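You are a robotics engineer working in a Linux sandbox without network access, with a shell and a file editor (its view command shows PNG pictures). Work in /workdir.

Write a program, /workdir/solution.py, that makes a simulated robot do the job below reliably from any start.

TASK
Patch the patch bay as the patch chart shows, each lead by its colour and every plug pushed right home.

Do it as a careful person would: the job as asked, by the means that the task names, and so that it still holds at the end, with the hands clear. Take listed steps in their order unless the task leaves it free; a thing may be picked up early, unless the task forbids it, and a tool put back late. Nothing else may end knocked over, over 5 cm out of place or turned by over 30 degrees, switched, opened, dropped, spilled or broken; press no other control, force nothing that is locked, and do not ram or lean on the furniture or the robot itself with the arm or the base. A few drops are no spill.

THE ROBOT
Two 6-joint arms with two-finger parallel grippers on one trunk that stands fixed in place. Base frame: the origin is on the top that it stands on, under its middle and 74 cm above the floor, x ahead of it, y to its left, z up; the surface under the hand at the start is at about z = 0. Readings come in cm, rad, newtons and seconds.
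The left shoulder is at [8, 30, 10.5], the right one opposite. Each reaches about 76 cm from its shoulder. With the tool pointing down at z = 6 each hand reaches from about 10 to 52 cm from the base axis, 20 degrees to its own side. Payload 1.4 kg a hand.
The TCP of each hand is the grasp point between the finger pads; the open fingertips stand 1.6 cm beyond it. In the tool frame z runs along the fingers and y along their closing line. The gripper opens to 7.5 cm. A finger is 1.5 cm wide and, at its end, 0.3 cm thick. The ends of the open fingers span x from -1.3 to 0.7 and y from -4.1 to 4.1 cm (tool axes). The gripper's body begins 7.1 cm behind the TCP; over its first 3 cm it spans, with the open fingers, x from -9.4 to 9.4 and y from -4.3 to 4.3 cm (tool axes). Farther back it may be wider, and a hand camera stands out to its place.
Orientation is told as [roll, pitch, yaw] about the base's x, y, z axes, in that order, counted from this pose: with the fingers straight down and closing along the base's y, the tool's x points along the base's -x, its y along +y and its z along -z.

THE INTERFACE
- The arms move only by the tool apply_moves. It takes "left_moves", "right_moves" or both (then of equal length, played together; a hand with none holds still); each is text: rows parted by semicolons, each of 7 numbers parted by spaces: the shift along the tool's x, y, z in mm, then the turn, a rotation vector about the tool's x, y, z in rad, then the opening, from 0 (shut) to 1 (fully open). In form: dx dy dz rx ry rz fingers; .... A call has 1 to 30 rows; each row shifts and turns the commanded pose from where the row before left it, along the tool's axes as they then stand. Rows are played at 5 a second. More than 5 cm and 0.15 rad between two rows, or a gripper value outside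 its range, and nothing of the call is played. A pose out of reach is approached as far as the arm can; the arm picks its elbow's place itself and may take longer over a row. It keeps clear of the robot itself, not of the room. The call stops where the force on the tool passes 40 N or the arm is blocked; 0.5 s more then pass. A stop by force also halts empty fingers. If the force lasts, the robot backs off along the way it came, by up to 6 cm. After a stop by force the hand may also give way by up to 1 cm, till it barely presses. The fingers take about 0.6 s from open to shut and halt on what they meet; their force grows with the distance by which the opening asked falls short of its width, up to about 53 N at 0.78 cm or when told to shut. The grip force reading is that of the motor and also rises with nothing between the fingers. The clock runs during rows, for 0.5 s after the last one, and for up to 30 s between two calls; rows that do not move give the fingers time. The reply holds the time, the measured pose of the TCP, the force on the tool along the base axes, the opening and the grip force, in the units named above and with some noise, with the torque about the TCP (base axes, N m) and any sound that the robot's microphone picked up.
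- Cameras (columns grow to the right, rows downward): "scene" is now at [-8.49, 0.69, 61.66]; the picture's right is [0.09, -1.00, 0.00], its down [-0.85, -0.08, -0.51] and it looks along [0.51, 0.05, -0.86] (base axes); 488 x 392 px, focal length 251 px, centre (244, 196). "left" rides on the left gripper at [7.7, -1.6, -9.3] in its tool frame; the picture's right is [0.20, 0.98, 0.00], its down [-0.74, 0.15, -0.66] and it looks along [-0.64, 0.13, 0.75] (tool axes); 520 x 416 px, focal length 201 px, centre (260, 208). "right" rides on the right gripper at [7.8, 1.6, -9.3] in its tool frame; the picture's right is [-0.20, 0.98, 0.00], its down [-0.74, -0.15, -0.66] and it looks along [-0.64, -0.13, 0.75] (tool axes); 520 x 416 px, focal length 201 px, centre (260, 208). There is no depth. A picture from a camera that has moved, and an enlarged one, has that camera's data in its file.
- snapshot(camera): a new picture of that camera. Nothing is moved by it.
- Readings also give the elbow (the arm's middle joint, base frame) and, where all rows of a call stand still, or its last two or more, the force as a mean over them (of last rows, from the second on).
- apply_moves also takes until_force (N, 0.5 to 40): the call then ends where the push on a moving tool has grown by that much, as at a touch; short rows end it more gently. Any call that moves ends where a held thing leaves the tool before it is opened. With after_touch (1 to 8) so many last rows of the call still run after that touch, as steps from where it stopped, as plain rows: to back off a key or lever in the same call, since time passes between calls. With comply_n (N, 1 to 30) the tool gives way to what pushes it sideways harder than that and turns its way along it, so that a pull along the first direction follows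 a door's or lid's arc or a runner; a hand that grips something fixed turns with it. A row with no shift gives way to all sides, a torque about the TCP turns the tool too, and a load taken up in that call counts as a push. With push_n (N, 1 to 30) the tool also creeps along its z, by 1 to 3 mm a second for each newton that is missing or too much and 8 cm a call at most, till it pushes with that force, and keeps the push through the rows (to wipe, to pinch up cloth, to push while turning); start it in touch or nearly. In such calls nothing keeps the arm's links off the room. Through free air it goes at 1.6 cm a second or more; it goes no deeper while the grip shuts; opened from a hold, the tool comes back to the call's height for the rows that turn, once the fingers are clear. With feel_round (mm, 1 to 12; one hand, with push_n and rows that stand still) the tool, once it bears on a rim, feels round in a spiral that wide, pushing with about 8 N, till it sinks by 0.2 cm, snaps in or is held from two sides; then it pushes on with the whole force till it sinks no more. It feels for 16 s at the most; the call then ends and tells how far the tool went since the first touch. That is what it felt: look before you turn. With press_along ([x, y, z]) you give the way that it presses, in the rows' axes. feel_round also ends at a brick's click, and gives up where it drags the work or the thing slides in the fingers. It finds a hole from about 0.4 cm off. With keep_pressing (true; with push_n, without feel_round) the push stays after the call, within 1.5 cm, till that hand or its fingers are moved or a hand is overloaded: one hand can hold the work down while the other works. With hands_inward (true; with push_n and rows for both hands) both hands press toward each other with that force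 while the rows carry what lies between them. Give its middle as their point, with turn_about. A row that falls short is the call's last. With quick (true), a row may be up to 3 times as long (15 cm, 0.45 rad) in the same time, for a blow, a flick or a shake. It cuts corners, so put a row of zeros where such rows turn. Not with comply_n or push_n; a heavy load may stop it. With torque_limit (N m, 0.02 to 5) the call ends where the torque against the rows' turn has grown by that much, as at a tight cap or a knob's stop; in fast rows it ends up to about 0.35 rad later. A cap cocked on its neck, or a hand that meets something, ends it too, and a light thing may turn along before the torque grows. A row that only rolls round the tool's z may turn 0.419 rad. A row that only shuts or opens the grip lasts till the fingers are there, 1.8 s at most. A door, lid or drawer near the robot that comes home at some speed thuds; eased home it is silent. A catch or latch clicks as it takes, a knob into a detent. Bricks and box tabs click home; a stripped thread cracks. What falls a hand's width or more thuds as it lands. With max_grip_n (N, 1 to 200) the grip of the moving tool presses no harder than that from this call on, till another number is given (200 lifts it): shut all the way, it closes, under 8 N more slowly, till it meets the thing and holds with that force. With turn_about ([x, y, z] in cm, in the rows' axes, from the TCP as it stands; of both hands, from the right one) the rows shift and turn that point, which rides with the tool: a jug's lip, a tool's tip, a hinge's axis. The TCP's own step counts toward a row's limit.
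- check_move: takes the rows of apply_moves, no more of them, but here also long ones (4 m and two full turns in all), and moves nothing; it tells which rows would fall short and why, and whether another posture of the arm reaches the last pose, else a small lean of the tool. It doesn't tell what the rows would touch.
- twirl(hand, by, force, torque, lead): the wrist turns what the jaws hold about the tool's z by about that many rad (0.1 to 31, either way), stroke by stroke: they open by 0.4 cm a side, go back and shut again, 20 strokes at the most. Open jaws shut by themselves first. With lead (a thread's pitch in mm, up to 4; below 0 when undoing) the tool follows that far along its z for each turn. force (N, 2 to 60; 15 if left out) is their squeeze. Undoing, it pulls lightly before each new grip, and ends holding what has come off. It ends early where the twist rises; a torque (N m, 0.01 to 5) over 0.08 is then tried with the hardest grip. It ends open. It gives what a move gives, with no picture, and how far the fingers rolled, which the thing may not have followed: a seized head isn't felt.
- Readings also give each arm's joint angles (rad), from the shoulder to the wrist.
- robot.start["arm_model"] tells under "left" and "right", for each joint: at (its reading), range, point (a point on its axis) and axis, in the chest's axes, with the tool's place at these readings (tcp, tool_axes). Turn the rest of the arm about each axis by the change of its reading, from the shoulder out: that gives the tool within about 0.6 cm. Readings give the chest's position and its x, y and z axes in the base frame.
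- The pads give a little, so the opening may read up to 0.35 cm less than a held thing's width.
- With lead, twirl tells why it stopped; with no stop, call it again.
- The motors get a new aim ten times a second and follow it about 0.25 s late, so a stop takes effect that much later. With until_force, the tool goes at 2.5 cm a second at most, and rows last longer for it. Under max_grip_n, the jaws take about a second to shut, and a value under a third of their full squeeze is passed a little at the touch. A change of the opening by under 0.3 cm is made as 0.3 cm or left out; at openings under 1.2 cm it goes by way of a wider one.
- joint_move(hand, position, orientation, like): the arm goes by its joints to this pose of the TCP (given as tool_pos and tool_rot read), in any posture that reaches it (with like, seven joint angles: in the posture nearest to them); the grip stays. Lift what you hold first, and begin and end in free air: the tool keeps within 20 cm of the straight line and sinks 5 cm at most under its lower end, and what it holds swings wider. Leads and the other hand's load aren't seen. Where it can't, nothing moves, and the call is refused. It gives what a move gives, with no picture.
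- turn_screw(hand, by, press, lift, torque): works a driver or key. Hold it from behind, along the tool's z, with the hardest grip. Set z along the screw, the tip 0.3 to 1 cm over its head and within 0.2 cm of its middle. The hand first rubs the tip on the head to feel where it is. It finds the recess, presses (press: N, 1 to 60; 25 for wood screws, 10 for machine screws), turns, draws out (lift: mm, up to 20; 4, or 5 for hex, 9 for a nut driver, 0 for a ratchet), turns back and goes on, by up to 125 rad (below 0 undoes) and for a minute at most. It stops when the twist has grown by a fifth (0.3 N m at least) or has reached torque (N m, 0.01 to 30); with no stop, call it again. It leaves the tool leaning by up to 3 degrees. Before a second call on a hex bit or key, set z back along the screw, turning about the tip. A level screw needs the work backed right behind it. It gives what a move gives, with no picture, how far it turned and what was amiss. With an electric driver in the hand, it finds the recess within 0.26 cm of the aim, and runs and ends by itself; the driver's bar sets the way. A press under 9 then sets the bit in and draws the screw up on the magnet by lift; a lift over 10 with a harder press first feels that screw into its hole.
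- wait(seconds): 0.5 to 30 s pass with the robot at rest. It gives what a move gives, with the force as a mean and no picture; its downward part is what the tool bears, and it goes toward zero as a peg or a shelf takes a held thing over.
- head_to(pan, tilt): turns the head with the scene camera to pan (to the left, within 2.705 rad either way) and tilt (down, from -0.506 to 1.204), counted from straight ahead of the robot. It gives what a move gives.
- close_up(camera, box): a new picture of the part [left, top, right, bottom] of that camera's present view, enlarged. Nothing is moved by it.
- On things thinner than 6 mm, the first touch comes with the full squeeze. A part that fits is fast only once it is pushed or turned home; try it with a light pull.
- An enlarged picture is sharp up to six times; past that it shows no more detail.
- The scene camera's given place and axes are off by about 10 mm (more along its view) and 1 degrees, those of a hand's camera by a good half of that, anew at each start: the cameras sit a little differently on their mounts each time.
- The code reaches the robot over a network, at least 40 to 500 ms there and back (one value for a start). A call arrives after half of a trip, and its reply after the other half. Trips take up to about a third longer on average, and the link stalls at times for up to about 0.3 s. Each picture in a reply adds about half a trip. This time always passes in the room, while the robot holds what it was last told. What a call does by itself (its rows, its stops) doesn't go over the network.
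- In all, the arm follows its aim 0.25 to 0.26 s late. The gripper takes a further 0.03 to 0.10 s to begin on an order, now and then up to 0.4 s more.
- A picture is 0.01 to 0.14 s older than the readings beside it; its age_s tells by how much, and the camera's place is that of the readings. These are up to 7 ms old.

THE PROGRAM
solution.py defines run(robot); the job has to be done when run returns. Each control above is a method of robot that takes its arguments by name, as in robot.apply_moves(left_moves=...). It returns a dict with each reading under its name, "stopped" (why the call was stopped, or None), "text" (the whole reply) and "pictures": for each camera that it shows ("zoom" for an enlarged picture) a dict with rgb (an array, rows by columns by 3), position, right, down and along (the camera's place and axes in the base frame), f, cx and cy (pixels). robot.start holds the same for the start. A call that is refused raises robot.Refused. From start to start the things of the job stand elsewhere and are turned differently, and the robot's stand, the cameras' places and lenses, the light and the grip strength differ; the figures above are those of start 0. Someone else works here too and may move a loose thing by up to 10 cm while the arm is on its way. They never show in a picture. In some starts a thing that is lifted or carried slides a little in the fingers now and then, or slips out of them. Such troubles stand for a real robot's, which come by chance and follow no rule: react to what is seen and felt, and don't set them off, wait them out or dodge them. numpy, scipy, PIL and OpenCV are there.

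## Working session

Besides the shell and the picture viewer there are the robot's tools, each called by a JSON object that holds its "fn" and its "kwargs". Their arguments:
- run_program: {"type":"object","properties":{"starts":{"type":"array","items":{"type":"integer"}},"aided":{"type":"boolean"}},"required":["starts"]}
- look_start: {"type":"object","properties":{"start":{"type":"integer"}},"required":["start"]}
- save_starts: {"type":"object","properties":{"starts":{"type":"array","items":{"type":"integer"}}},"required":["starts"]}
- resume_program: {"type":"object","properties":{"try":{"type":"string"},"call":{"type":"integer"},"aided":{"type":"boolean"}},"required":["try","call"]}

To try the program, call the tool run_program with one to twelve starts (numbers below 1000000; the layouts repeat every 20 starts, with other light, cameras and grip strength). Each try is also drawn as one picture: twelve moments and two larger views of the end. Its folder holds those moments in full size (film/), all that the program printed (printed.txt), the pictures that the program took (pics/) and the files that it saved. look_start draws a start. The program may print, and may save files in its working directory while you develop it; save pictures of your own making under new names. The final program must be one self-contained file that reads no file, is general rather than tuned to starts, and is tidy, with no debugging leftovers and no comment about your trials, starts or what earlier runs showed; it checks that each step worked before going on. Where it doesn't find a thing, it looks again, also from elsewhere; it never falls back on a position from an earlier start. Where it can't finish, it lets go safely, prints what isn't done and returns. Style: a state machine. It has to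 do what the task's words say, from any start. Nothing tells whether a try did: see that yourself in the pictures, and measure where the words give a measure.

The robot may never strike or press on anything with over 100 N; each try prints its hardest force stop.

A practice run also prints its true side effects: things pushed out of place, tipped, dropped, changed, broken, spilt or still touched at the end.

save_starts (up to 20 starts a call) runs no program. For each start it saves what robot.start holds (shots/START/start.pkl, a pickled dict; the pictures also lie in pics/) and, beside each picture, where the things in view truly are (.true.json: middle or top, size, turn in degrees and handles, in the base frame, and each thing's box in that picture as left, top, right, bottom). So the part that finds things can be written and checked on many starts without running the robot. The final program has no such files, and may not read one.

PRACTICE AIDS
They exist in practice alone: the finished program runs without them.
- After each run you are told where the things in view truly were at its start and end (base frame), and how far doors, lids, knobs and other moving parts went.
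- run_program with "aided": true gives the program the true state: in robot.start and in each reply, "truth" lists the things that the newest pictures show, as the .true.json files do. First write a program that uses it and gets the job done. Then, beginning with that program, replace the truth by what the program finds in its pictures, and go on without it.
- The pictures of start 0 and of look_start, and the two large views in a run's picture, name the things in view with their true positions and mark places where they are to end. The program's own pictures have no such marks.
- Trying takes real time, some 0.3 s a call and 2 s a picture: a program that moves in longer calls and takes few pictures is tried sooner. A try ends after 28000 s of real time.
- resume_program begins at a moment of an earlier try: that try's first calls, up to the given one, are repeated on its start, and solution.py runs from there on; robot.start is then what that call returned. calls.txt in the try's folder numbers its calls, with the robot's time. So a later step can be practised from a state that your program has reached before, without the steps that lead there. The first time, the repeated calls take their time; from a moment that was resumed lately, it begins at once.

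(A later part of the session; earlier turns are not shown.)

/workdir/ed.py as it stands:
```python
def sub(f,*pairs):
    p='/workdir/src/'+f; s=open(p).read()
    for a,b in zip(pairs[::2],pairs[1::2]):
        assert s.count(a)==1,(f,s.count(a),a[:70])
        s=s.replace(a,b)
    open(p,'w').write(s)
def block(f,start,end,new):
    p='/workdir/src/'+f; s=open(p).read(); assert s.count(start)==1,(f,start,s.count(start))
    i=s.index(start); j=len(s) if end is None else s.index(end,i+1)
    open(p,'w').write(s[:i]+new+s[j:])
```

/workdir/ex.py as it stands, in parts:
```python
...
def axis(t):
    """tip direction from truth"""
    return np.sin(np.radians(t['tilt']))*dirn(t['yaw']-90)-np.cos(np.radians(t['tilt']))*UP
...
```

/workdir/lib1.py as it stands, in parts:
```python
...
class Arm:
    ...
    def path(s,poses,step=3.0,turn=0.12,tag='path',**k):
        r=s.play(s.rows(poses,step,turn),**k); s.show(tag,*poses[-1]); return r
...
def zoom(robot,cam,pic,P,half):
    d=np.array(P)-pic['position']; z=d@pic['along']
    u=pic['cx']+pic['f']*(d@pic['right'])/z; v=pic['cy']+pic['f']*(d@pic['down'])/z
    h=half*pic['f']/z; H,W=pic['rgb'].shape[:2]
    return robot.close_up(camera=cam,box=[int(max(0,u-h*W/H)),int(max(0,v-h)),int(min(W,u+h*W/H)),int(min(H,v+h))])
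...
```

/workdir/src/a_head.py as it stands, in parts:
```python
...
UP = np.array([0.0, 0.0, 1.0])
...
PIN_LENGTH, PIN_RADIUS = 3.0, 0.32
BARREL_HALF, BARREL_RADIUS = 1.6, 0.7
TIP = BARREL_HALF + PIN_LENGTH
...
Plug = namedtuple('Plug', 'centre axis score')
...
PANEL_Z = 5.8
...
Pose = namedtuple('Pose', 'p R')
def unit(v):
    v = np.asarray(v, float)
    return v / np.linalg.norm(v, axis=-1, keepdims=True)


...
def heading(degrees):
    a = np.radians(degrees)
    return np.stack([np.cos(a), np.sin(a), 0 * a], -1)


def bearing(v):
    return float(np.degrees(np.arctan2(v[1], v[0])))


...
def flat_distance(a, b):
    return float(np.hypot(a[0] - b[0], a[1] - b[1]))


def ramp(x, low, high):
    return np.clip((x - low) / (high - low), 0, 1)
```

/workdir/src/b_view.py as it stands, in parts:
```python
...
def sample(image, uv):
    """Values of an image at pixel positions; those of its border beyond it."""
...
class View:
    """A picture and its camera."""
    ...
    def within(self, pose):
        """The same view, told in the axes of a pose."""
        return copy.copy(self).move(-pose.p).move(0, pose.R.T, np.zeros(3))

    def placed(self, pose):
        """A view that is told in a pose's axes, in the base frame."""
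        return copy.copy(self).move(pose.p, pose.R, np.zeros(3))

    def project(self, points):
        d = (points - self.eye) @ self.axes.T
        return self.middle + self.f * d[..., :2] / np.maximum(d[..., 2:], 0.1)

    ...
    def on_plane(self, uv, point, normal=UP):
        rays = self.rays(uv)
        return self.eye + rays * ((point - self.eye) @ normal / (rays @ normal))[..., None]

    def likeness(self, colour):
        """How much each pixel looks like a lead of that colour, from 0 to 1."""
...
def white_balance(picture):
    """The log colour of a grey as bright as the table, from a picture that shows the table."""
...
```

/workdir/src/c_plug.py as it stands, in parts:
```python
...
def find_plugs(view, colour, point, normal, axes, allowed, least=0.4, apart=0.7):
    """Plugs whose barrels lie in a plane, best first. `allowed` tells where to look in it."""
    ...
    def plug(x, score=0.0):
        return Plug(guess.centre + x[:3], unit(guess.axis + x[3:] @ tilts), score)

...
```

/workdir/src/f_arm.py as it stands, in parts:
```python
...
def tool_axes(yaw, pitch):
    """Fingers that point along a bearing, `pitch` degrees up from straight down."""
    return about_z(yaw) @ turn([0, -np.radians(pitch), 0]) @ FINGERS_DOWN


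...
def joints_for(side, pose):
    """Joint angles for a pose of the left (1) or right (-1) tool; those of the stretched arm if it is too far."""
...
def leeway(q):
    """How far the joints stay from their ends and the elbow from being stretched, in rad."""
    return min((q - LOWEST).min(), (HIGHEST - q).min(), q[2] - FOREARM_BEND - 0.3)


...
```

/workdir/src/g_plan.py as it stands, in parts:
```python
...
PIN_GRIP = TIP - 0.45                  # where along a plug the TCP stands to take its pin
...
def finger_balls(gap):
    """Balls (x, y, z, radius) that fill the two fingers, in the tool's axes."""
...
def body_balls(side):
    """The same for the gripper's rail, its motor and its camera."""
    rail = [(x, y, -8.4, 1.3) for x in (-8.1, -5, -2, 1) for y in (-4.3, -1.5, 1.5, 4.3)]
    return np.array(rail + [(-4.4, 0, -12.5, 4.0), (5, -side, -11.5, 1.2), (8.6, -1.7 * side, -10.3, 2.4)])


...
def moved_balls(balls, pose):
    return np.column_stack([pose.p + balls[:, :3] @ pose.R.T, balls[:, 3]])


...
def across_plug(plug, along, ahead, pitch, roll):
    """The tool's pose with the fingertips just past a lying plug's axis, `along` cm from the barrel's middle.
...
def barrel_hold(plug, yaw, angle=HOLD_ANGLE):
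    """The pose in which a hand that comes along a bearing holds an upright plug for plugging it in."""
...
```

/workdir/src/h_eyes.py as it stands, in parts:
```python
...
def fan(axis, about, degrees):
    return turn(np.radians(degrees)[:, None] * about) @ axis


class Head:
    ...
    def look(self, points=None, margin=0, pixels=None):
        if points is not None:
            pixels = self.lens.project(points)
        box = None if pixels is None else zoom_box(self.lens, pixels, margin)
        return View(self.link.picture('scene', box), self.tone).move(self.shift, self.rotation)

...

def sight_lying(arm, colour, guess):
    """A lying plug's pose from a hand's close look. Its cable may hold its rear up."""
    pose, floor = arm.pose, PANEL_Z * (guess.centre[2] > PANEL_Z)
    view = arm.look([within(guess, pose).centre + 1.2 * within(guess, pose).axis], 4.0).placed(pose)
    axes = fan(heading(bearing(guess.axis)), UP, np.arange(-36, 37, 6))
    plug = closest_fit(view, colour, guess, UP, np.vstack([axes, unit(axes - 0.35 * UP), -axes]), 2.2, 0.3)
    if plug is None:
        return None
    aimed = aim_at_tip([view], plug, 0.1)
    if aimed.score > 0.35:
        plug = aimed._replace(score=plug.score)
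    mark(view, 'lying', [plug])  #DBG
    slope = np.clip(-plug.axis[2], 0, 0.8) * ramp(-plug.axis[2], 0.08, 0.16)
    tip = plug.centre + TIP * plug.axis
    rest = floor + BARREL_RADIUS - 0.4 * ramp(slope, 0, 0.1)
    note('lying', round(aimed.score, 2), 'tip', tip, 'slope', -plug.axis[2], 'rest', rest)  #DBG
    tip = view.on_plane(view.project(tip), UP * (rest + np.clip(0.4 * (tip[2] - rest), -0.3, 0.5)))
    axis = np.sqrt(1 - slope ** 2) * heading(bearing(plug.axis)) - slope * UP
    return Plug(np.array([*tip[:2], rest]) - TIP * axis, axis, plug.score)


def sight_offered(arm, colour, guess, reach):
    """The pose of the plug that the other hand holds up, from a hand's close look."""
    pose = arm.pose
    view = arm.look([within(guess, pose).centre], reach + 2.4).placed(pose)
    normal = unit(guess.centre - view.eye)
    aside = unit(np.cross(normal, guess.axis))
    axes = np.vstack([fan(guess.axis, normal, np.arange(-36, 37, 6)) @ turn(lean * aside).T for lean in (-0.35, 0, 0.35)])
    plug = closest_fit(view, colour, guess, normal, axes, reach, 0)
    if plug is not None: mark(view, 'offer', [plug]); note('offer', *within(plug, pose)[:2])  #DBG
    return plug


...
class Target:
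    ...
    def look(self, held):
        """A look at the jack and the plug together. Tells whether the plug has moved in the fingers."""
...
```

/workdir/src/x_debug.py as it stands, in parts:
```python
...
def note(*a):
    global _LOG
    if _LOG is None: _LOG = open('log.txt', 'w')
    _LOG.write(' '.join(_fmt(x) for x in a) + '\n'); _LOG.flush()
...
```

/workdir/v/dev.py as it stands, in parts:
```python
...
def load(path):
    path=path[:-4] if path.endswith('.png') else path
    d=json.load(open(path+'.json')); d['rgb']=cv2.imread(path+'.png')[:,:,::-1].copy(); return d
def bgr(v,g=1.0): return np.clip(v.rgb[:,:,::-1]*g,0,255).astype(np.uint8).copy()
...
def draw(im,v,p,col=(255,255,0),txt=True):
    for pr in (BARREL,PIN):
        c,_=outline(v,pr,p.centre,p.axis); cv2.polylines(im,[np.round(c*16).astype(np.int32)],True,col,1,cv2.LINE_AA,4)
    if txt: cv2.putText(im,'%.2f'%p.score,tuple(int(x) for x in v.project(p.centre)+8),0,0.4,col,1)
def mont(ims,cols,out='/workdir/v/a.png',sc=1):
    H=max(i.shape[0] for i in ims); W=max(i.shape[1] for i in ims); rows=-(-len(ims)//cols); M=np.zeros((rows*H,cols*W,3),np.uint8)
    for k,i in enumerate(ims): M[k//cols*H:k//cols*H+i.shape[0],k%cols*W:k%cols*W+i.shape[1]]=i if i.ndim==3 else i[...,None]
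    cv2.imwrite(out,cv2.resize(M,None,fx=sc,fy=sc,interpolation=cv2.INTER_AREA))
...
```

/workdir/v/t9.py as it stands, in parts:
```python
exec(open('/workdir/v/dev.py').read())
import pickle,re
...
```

View /workdir/v/a.png

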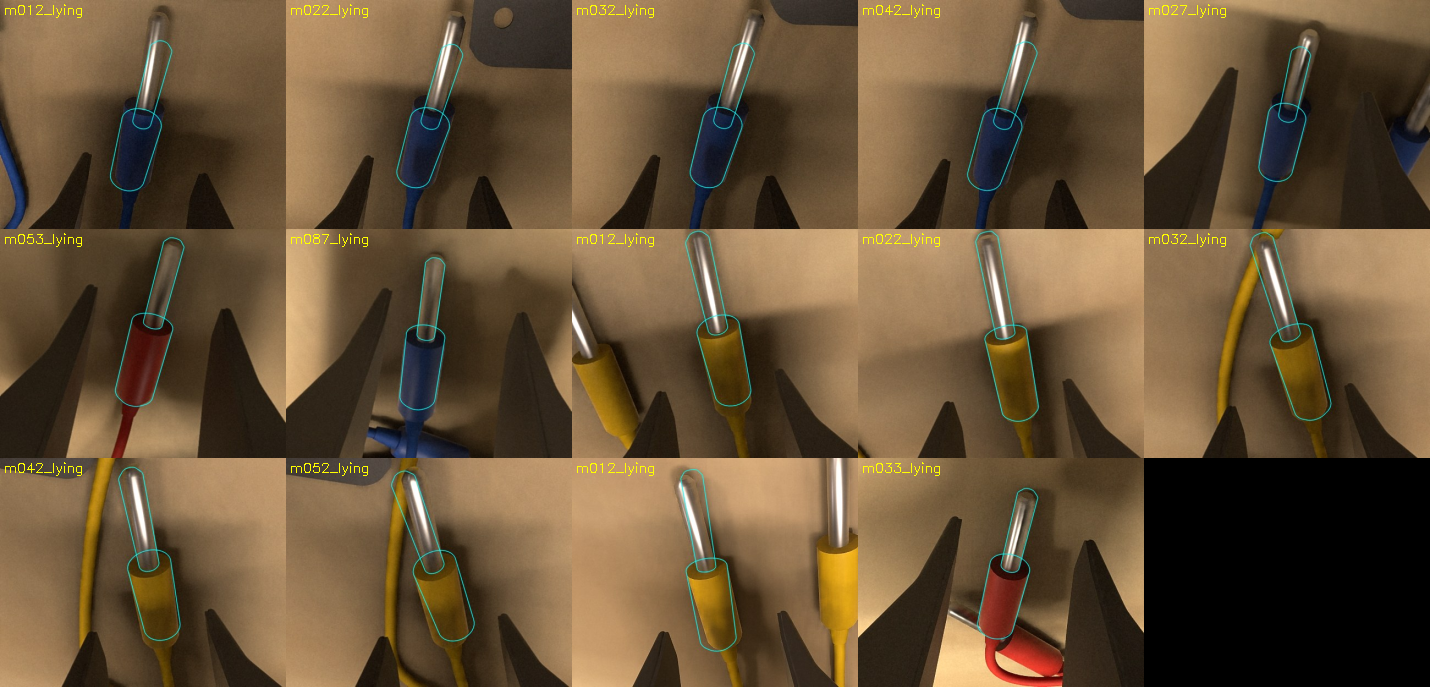

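```bash
cd /workdir && cat >> src/c_plug.py <<'E'


def contour_worths(view, like, logs, centres, axes, width):
    """How well a picture shows the sides, rims and tip of a plug at each pose, with edges `width` cm wide."""
    back = unit(view.eye - centres)
    facing = np.sum(back * axes, axis=1, keepdims=True)
    near = unit(back - facing * axes)
    frames = np.stack([axes, near, np.cross(axes, near)], axis=1)

    def pixels(along, radius, degrees):
        along, angle = (x.ravel() for x in np.meshgrid(along, np.radians(degrees)))
        points = np.column_stack([along, radius * np.cos(angle), radius * np.sin(angle)])
        return view.project(centres[:, None] + points @ frames)

    def edge(points, further):
        normals = unit(further - points)[..., ::-1] * [1, -1] * width * scale
        step = np.linalg.norm(sample(logs, points + normals) - sample(logs, points - normals), axis=-1)
        return np.tanh(step / 0.25).mean(axis=1)

    def sides(along, radius):
        return edge(pixels(along, radius, [-87, 87]), pixels(along + 0.1, radius, [-87, 87]))

    def rim(along, radius, degrees):
        degrees = np.r_[degrees, np.negative(degrees)]
        return edge(pixels([along], radius, degrees), pixels([along], radius, degrees + 3))

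    scale = view.f / np.linalg.norm(centres[0] - view.eye)
    face, body = ramp(facing[:, 0], -0.05, 0.05), np.linspace(-1.2, 1.3, 8)
    tip = rim(TIP - 0.05, 0.26, [135, 165]) * face + rim(TIP - 0.05, 0.26, [15, 45]) * (1 - face)
    colour = sample(like, pixels(body[::2], BARREL_RADIUS, [-45, 0, 45])).mean(axis=1)
    return colour * (0.33 * sides(body, BARREL_RADIUS) + 0.15 * sides(np.linspace(2.4, TIP - 0.3, 6), PIN_RADIUS)
                     + 0.13 * rim(BARREL_HALF, BARREL_RADIUS, [10, 30, 50, 70]) + 0.12 * tip
                     + 0.12 * rim(BARREL_HALF, BARREL_RADIUS, np.where(face[0] > 0.5, [105, 120, 135, 145], [20, 40, 60, 80]))
                     + 0.15 * rim(0.09 - BARREL_HALF, 0.62, np.where(face[0] > 0.5, [25, 40, 55, 70], [110, 125, 140, 155])))


def match_plug(view, like, guess, unlikely):
    """The pose near a guess whose contours fit best, by drawing poses round the best ones so far.

    `unlikely` gives a cost for centres and axes.
    """
    sight = unit(guess.centre - view.eye)
    aside = unit(np.cross(guess.axis, sight))
    shifts = np.array([0.15 * aside, 0.3 * np.cross(sight, aside), 0.6 * sight])
    tilts = np.array([0.08 * aside, 0.2 * np.cross(guess.axis, aside)])
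    scale = view.f / np.linalg.norm(guess.centre - view.eye)
    random, mean, spread = np.random.default_rng(0), np.zeros(5), np.eye(5)
    for width in (0.16, 0.12, 0.09, 0.07, 0.05, 0.04):
        logs = cv2.GaussianBlur(view.logs, (0, 0), 0.5 * width * scale)
        for _ in range(2):
            draws = np.vstack([mean, random.multivariate_normal(mean, spread, 300)])
            centres, axes = guess.centre + draws[:, :3] @ shifts, unit(guess.axis + draws[:, 3:] @ tilts)
            worths = contour_worths(view, like, logs, centres, axes, width)
            best = np.argsort(unlikely(centres, axes) - worths)[:30]
            mean, spread = draws[best].mean(axis=0), 1.5 * np.cov(draws[best].T)
    return Plug(centres[best[0]], axes[best[0]], float(worths[best[0]]))
E
cat > v/t10.py <<'E'
exec(open('/workdir/v/dev.py').read())
ims=[]; mark=lambda *a,**k:None; note=lambda *a:None
cases=[]
if not os.path.exists('v/lying.pkl'):
  for f in sorted(glob.glob('runs/02[79]_start*/m*lying.jpg'))+['runs/029_start0/m047_none.jpg','runs/029_start1/m012_none.jpg','runs/029_start3/m017_none.jpg']:
    d=os.path.dirname(f)+'/'; s=int(d[-2]); ref=cv2.resize(cv2.imread(f),(65,52),interpolation=cv2.INTER_AREA).astype(float)
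    best=min(glob.glob(d+'pics/*zoom.png'),key=lambda f:np.abs(cv2.resize(cv2.imread(f),(65,52),interpolation=cv2.INTER_AREA)*1.35-ref).mean())
    log=open(d+'log.txt').read(); i=log.index('pic %d '%int(os.path.basename(f)[1:4])); col=log[:i].split('===== PICK ')[-1].split()[0]
    hand=[l for l in log[:i].split('\n') if l.startswith('grasp')][-1]; hand='left' if 'left' in hand else 'right'
    cases.append((best,s,col,hand))
  pickle.dump(cases,open('v/lying.pkl','wb'))
cases=pickle.load(open('v/lying.pkl','rb'))
def unlikely(c,a):
    low=np.minimum(c[:,2]-BARREL_RADIUS-BARREL_HALF*np.abs(a[:,2]),c[:,2]+TIP*a[:,2]-PIN_RADIUS)
    return 0.02*(low/0.6)**2+0.08*np.abs(a[:,2])+0.15*np.maximum(a[:,2],0)
for best,s,col,hand in cases[int(sys.argv[1]):][:24]:
    v=View(load(best),white_balance(load(f'shots/{s}/pics/000_{hand}'))); t=time.time()
    c=v.on_plane([260,230],0.7*UP); ax=unit(v.on_plane([260,60],0.7*UP)-c)
    axes = fan(ax, UP, np.arange(-42, 43, 6))
    f=find_plugs(v,col,c,UP,np.vstack([axes, unit(axes - 0.35 * UP), -axes]),lambda x:np.linalg.norm(x-c,axis=1)<2.2,0.15,0.3)
    im=bgr(v,1.6)
    if f:
        p=match_plug(v,v.likeness(col),f[0],unlikely); draw(im,v,p); cv2.putText(im,'%s z%.2f s%.2f t%.1f'%(best[5:15]+best[-13:-9],p.centre[2],p.axis[2],time.time()-t),(0,20),0,0.6,(0,255,255),2)
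    ims.append(im[:,70:450])
print(len(cases)); mont(ims,6,sc=0.62)
E
rm -f v/a.png; python v/t10.py 0
```

```text
41
```

View /workdir/v/a.png

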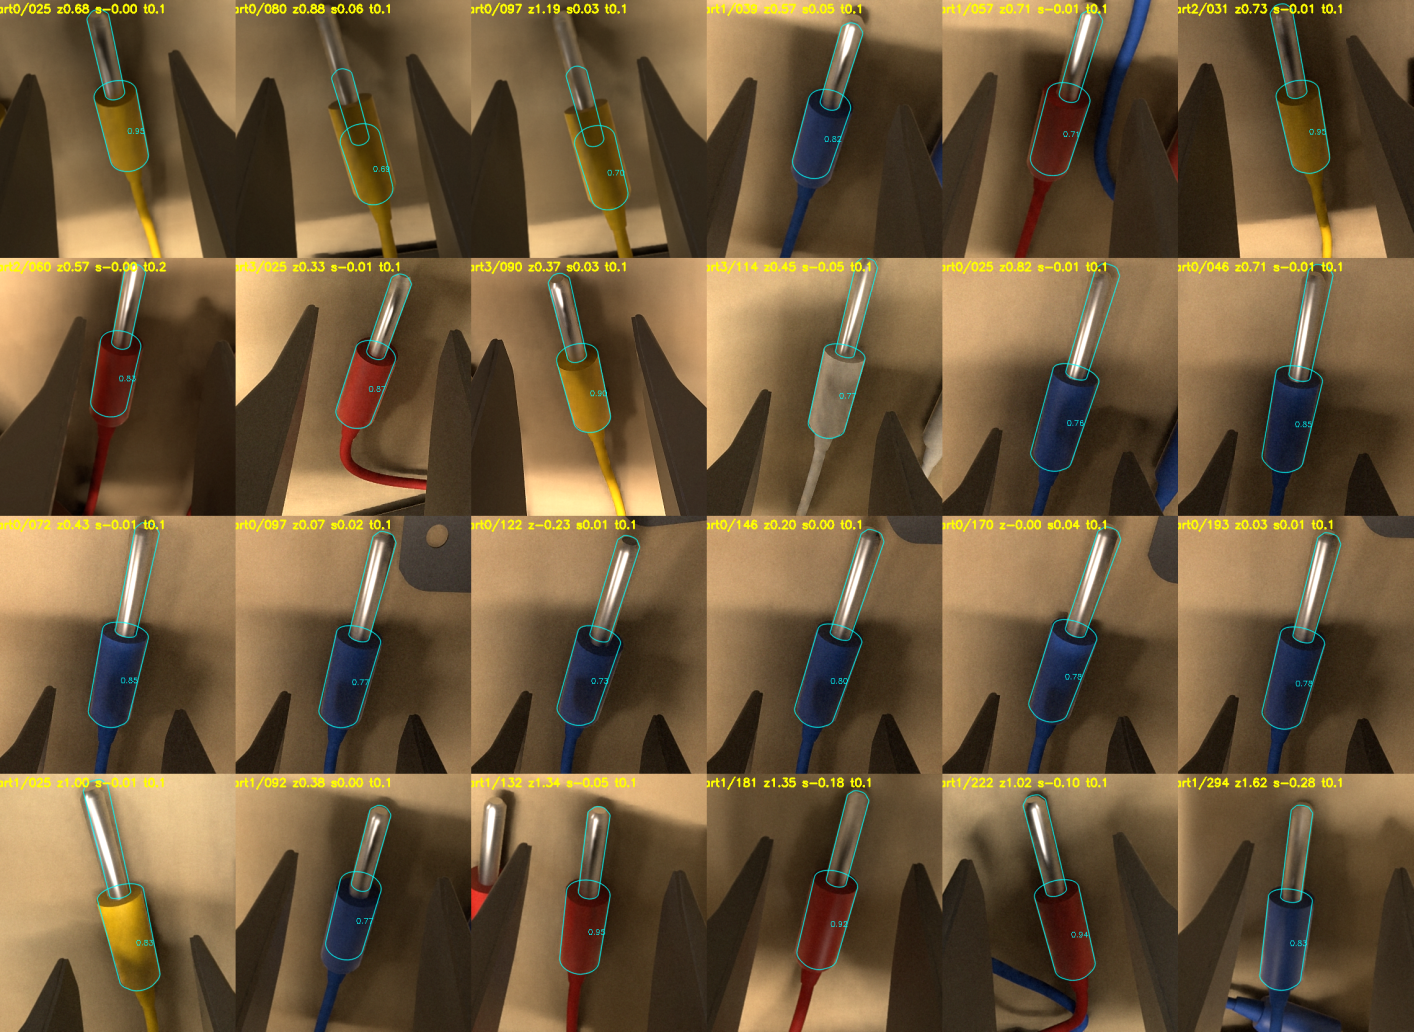

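```bash
cd /workdir && python - <<'E'
from ed import *
sub('c_plug.py',"""            worths = contour_worths(view, like, logs, centres, axes, width)
            best = np.argsort(unlikely(centres, axes) - worths)[:30]
""","""            worths = contour_worths(view, like, logs, centres, axes, width) - unlikely(centres, axes)
            best = np.argsort(-worths)[:30]
""")
block('h_eyes.py',"def sight_lying","def sight_offered",'''def rest_height(axes):
    """How high the barrel's middle is when a plug with that axis rests on its barrel or on its tip."""
    return np.maximum(BARREL_RADIUS + BARREL_HALF * np.abs(axes[..., 2]), PIN_RADIUS - TIP * axes[..., 2])


def match_lying(view, colour, guess, reach):
    """The pose of a plug near a guess in a close view. Its cable may hold its rear up."""
    floor = PANEL_Z * (guess.centre[2] > PANEL_Z)

    def unlikely(centres, axes):
        return 0.04 * (centres[:, 2] - floor - rest_height(axes)) ** 2 + 0.05 * np.abs(axes[:, 2]) + 0.2 * np.maximum(axes[:, 2], 0)

    level = fan(heading(bearing(guess.axis)), UP, np.arange(-42, 43, 6))
    found = find_plugs(view, colour, guess.centre, UP, np.vstack([level, unit(level - 0.35 * UP), -level]),
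                       lambda points: np.linalg.norm(points - guess.centre, axis=1) < reach, 0.15, 0.3)
    like, fits = view.likeness(colour), []
    for rough, slope, ahead in itertools.product(found[:2], (0, 0.2, 0.5), (0, 0.5)):
        axis = unit(heading(bearing(rough.axis)) - slope * UP)
        centre = view.on_plane(view.project(rough.centre + ahead * rough.axis), UP * (floor + rest_height(axis)))
        if rough.score > 0.6 * found[0].score:
            fits.append(match_plug(view, like, Plug(centre, axis, 0.0), unlikely))
    best = max(fits, key=lambda plug: plug.score - 0.03 * flat_distance(plug.centre, guess.centre), default=None)
    note('lying', [round(p.score, 2) for p in fits], best and (best.centre, best.axis))  #DBG
    mark(view, 'lying', [best] if best else [], guess=guess, colour=colour)  #DBG
    if best is None or best.score < 0.4:
        return None
    return best._replace(centre=np.array([*best.centre[:2], floor + rest_height(best.axis)]))


def sight_lying(arm, colour, guess):
    """A lying plug's pose from a hand's close look."""
    expected = within(guess, arm.pose)
    return match_lying(arm.look([expected.centre + 1.2 * expected.axis], 4.2).placed(arm.pose), colour, guess, 2.4)


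''')
s=open('v/t10.py').read()
s=s[:s.index('def unlikely')]+'''
def mark(v,tag,plugs,**k):
    im=bgr(v,1.6)
    for p in plugs: draw(im,v,p); cv2.putText(im,'%s z%.2f s%.2f t%.1f'%(best[-13:-9],p.centre[2],p.axis[2],time.time()-t),(70,20),0,0.6,(0,255,255),2)
    ims.append(im[:,70:450])
for k in [1,2,3,4,6,19]+list(range(24,42)):
    if k>=len(cases): break
    best,s,col,hand=cases[k]
    v=View(load(best),white_balance(load(f'shots/{s}/pics/000_{hand}'))); t=time.time()
    c=v.on_plane([260,230],0.7*UP); ax=unit(v.on_plane([260,60],0.7*UP)-c)
    match_lying(v,col,Plug(c,ax,1),2.4)
mont(ims,6,sc=0.62)
'''
open('v/t10.py','w').write(s)
E
rm -f v/a.png; python v/t10.py 0
```

```text
(no output)
```

View /workdir/v/a.png

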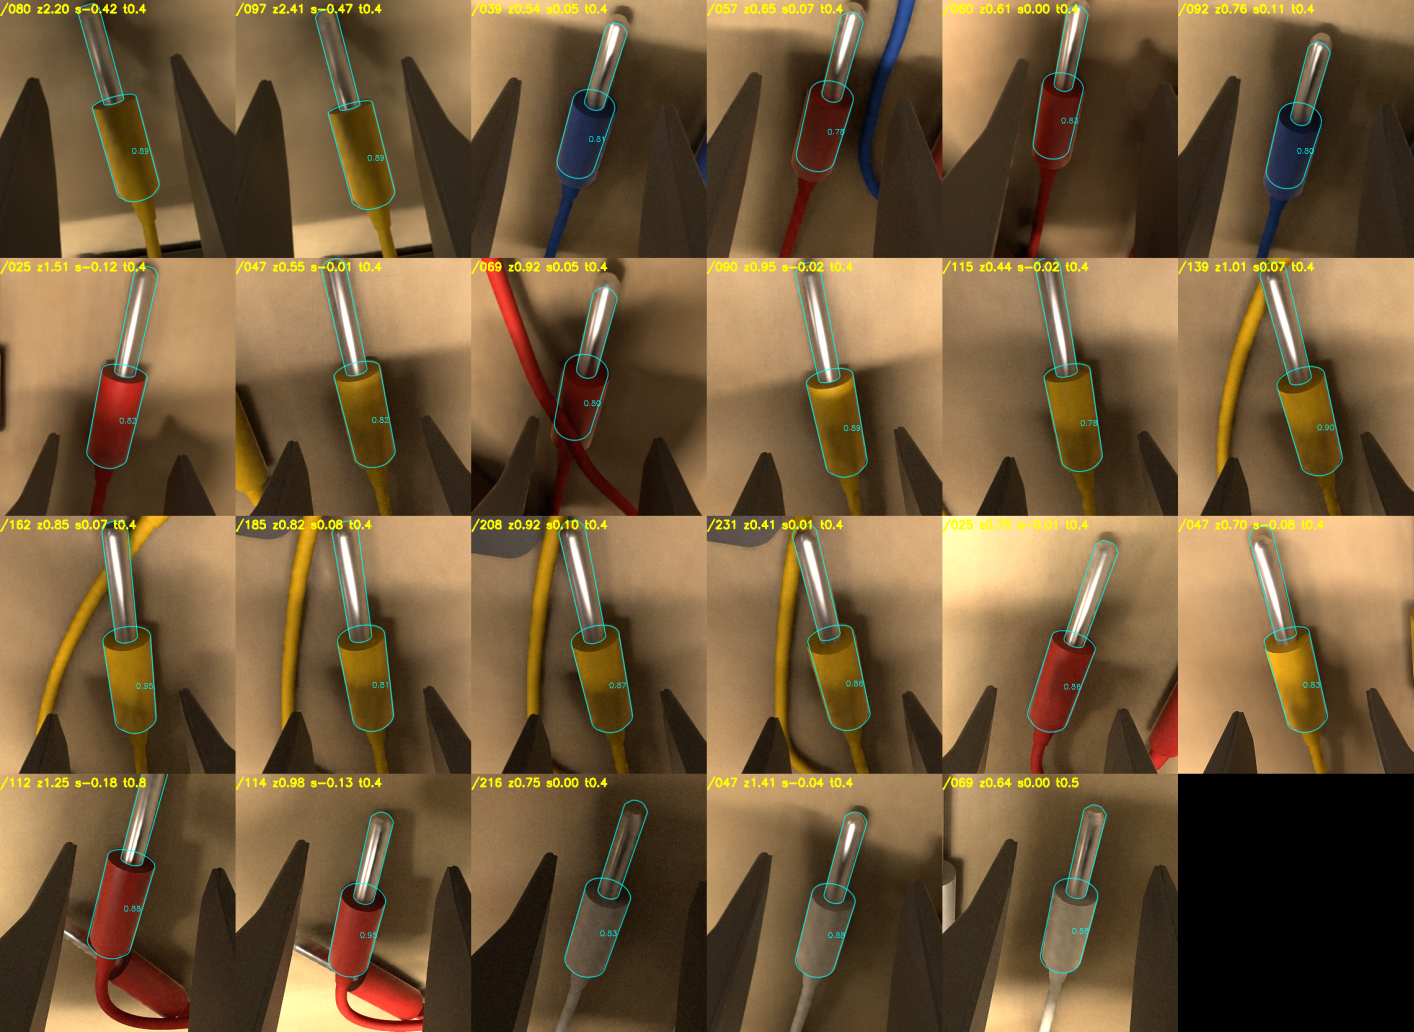

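```bash
cd /workdir && python - <<'E'
from ed import *
sub('c_plug.py',"colour = sample(like, pixels(body[::2], BARREL_RADIUS, [-45, 0, 45])).mean(axis=1)","colour = ramp(sample(like, pixels(body[1::2], BARREL_RADIUS, [-45, 0, 45])).mean(axis=1), 0, 0.7)")
sub('h_eyes.py',"for rough, slope, ahead in itertools.product(found[:2], (0, 0.2, 0.5), (0, 0.5)):","for rough, slope, ahead, lift in itertools.product(found[:2], (0, 0.2, 0.5), (0, 0.5), (-0.3, 0.7)):",
"UP * (floor + rest_height(axis)))","UP * (floor + rest_height(axis) + lift))","0.04 * (centres","0.02 * (centres")
E
rm -f v/a.png; sed -i 's/+list(range(24,42))/+[26,38,39,40,7,8]/' v/t10.py; python v/t10.py 0
```

```text
(no output)
```

View /workdir/v/a.png

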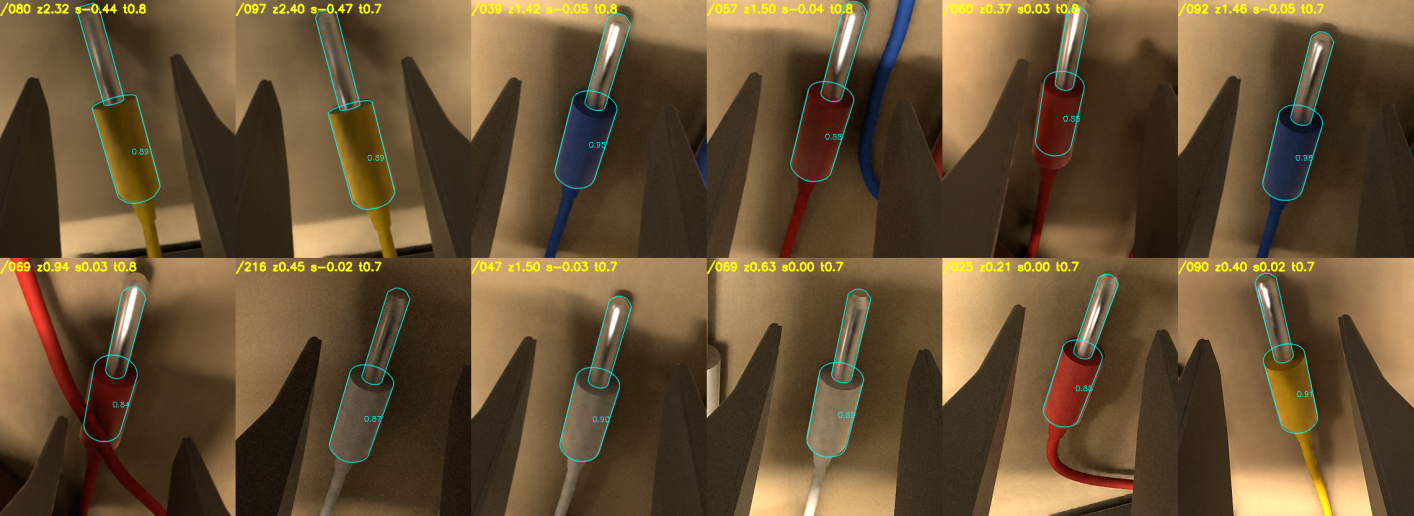

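```bash
cd /workdir && grep -A22 'HAND_OVER blue' runs/029_start1/log.txt | head -24 | cut -c1-150 | grep -v pic; cat > v/t11.py <<'E'
exec(open('/workdir/v/dev.py').read())
def gapb(A,B): return (np.linalg.norm(A[:,None,:3]-B[:,:3],axis=-1)-A[:,3:]-B[:,3]).min()
for swivel in (-20,-10,0,10):
  for along in (PIN_GRIP,PIN_GRIP-0.7):
    lying=Plug(np.array([0,0,.7]),heading(0),1); held=within(lying,across_plug(lying,along,1,swivel,0))
    lean=np.degrees(np.arctan2(held.axis[2],held.axis[0]))
    give=Pose(np.array([22,0,13.]),tool_axes(-90,75-lean)); plug=placed(held,give); out=[]
    for yaw in (45,60,75,90,105):
        hold=barrel_hold(plug,yaw)
        out.append('%d: f%.1f/%.1f b%.1f l%.2f'%(yaw,*[gapb(moved_balls(finger_balls(.5),give),moved_balls(finger_balls(g),hold)) for g in (3.5,1.3)],gapb(moved_balls(body_balls(1),give),moved_balls(np.vstack([body_balls(-1),finger_balls(3.5)]),hold)),leeway(joints_for(-1,hold))))
    print(swivel,round(lean),round(along,1),' | '.join(out))
E
python v/t11.py
```

```text
===== HAND_OVER blue (1 0) 134.70
meeting [26.  6. 12.] 60
  mv 139.3 l [25.85  6.02 11.42] lag [-0.15 -0.09  0.05] F [-1  1  0] gap 0.50
  mv 142.7 r [23.19 -0.67 15.43] lag [0.14 0.53 0.15] F [-2 -4 -2] gap 3.45
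sight (0.88) (0.88 [ 0.3   1.31 -0.74] [ 0.01  0.29 -0.96])
offer [-4.2   0.22  5.34] [ 0.48 -0.    0.88]
  mv 145.3 r [24.88  3.1  14.79] lag [0.31 0.41 0.14] F [-2 -4 -2] gap 3.45
sight (0.86) (0.85 [ 0.2  -0.02 -0.03] [-0.02  0.26 -0.97])
offer [-1.72 -0.29  2.09] [0.51 0.   0.86]
  mv 147.5 r [25.98  4.79 14.84] lag [0.62 0.53 0.2 ] F [-5 -6 -3] gap 3.45
sight (0.96) (0.99 [ 0.21 -0.18  0.01] [ 0.    0.28 -0.96])
offer [-0.21 -0.45  0.69] [ 0.48 -0.02  0.88]
  mv 149.2 r [26.15  4.74 15.  ] lag [0.93 0.24 0.1 ] F [-5 -6 -3] gap 3.48
sight (0.95) (0.99 [ 0.14 -0.05  0.09] [ 0.02  0.28 -0.96])
offer [-0.14 -0.44  0.74] [ 0.46 -0.01  0.89]
  mv 150.9 r [26.22  4.72 15.05] lag [ 0.75 -0.11  0.13] F [-1  1  0] gap 3.48
  mv 156.9 r [26.01  4.72 15.01] lag [ 0.6  -0.17  0.04] F [-3 -1  0] gap 2.25
SETBACK HAND_OVER the right hand hasn't got the blue plug: its fingers are 2.25 cm apart
===== RECOVER blue (1 0) 156.90
--
-20 20 4.1 45: f-0.6/0.1 b0.8 l0.85 | 60: f-0.5/0.0 b0.9 l0.87 | 75: f0.1/-0.1 b1.4 l0.86 | 90: f0.6/-0.1 b2.1 l0.79 | 105: f0.1/-0.1 b1.4 l0.67
-20 20 3.4 45: f-0.4/-0.1 b0.8 l0.87 | 60: f-0.4/-0.1 b0.8 l0.90 | 75: f0.1/-0.3 b1.3 l0.89 | 90: f0.5/-0.2 b2.0 l0.82 | 105: f0.1/-0.3 b1.3 l0.70
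-10 10 4.1 45: f0.1/0.5 b2.8 l0.84 | 60: f0.2/0.5 b2.9 l0.87 | 75: f0.5/0.4 b3.4 l0.85 | 90: f1.0/0.6 b4.0 l0.78 | 105: f0.5/0.4 b3.4 l0.66
-10 10 3.4 45: f-0.6/0.2 b2.6 l0.87 | 60: f-0.3/0.2 b2.7 l0.90 | 75: f0.3/0.2 b3.2 l0.88 | 90: f0.8/0.3 b3.9 l0.81 | 105: f0.3/0.2 b3.2 l0.69
0 0 4.1 45: f0.5/1.1 b4.6 l0.83 | 60: f0.7/1.1 b4.8 l0.86 | 75: f1.1/1.1 b5.2 l0.84 | 90: f1.5/1.2 b5.8 l0.77 | 105: f1.1/1.1 b5.2 l0.65
0 0 3.4 45: f-0.1/0.5 b4.5 l0.86 | 60: f0.2/0.6 b4.6 l0.89 | 75: f0.7/0.7 b5.1 l0.87 | 90: f1.3/0.8 b5.7 l0.80 | 105: f0.7/0.7 b5.1 l0.68
10 -10 4.1 45: f1.1/1.5 b6.3 l0.83 | 60: f1.3/1.5 b6.5 l0.85 | 75: f1.6/1.7 b6.9 l0.84 | 90: f2.1/1.8 b7.4 l0.77 | 105: f1.6/1.7 b6.9 l0.65
10 -10 3.4 45: f0.6/0.9 b6.1 l0.86 | 60: f0.8/1.0 b6.2 l0.88 | 75: f1.2/1.1 b6.7 l0.87 | 90: f1.6/1.2 b7.3 l0.80 | 105: f1.2/1.1 b6.7 l0.68
```

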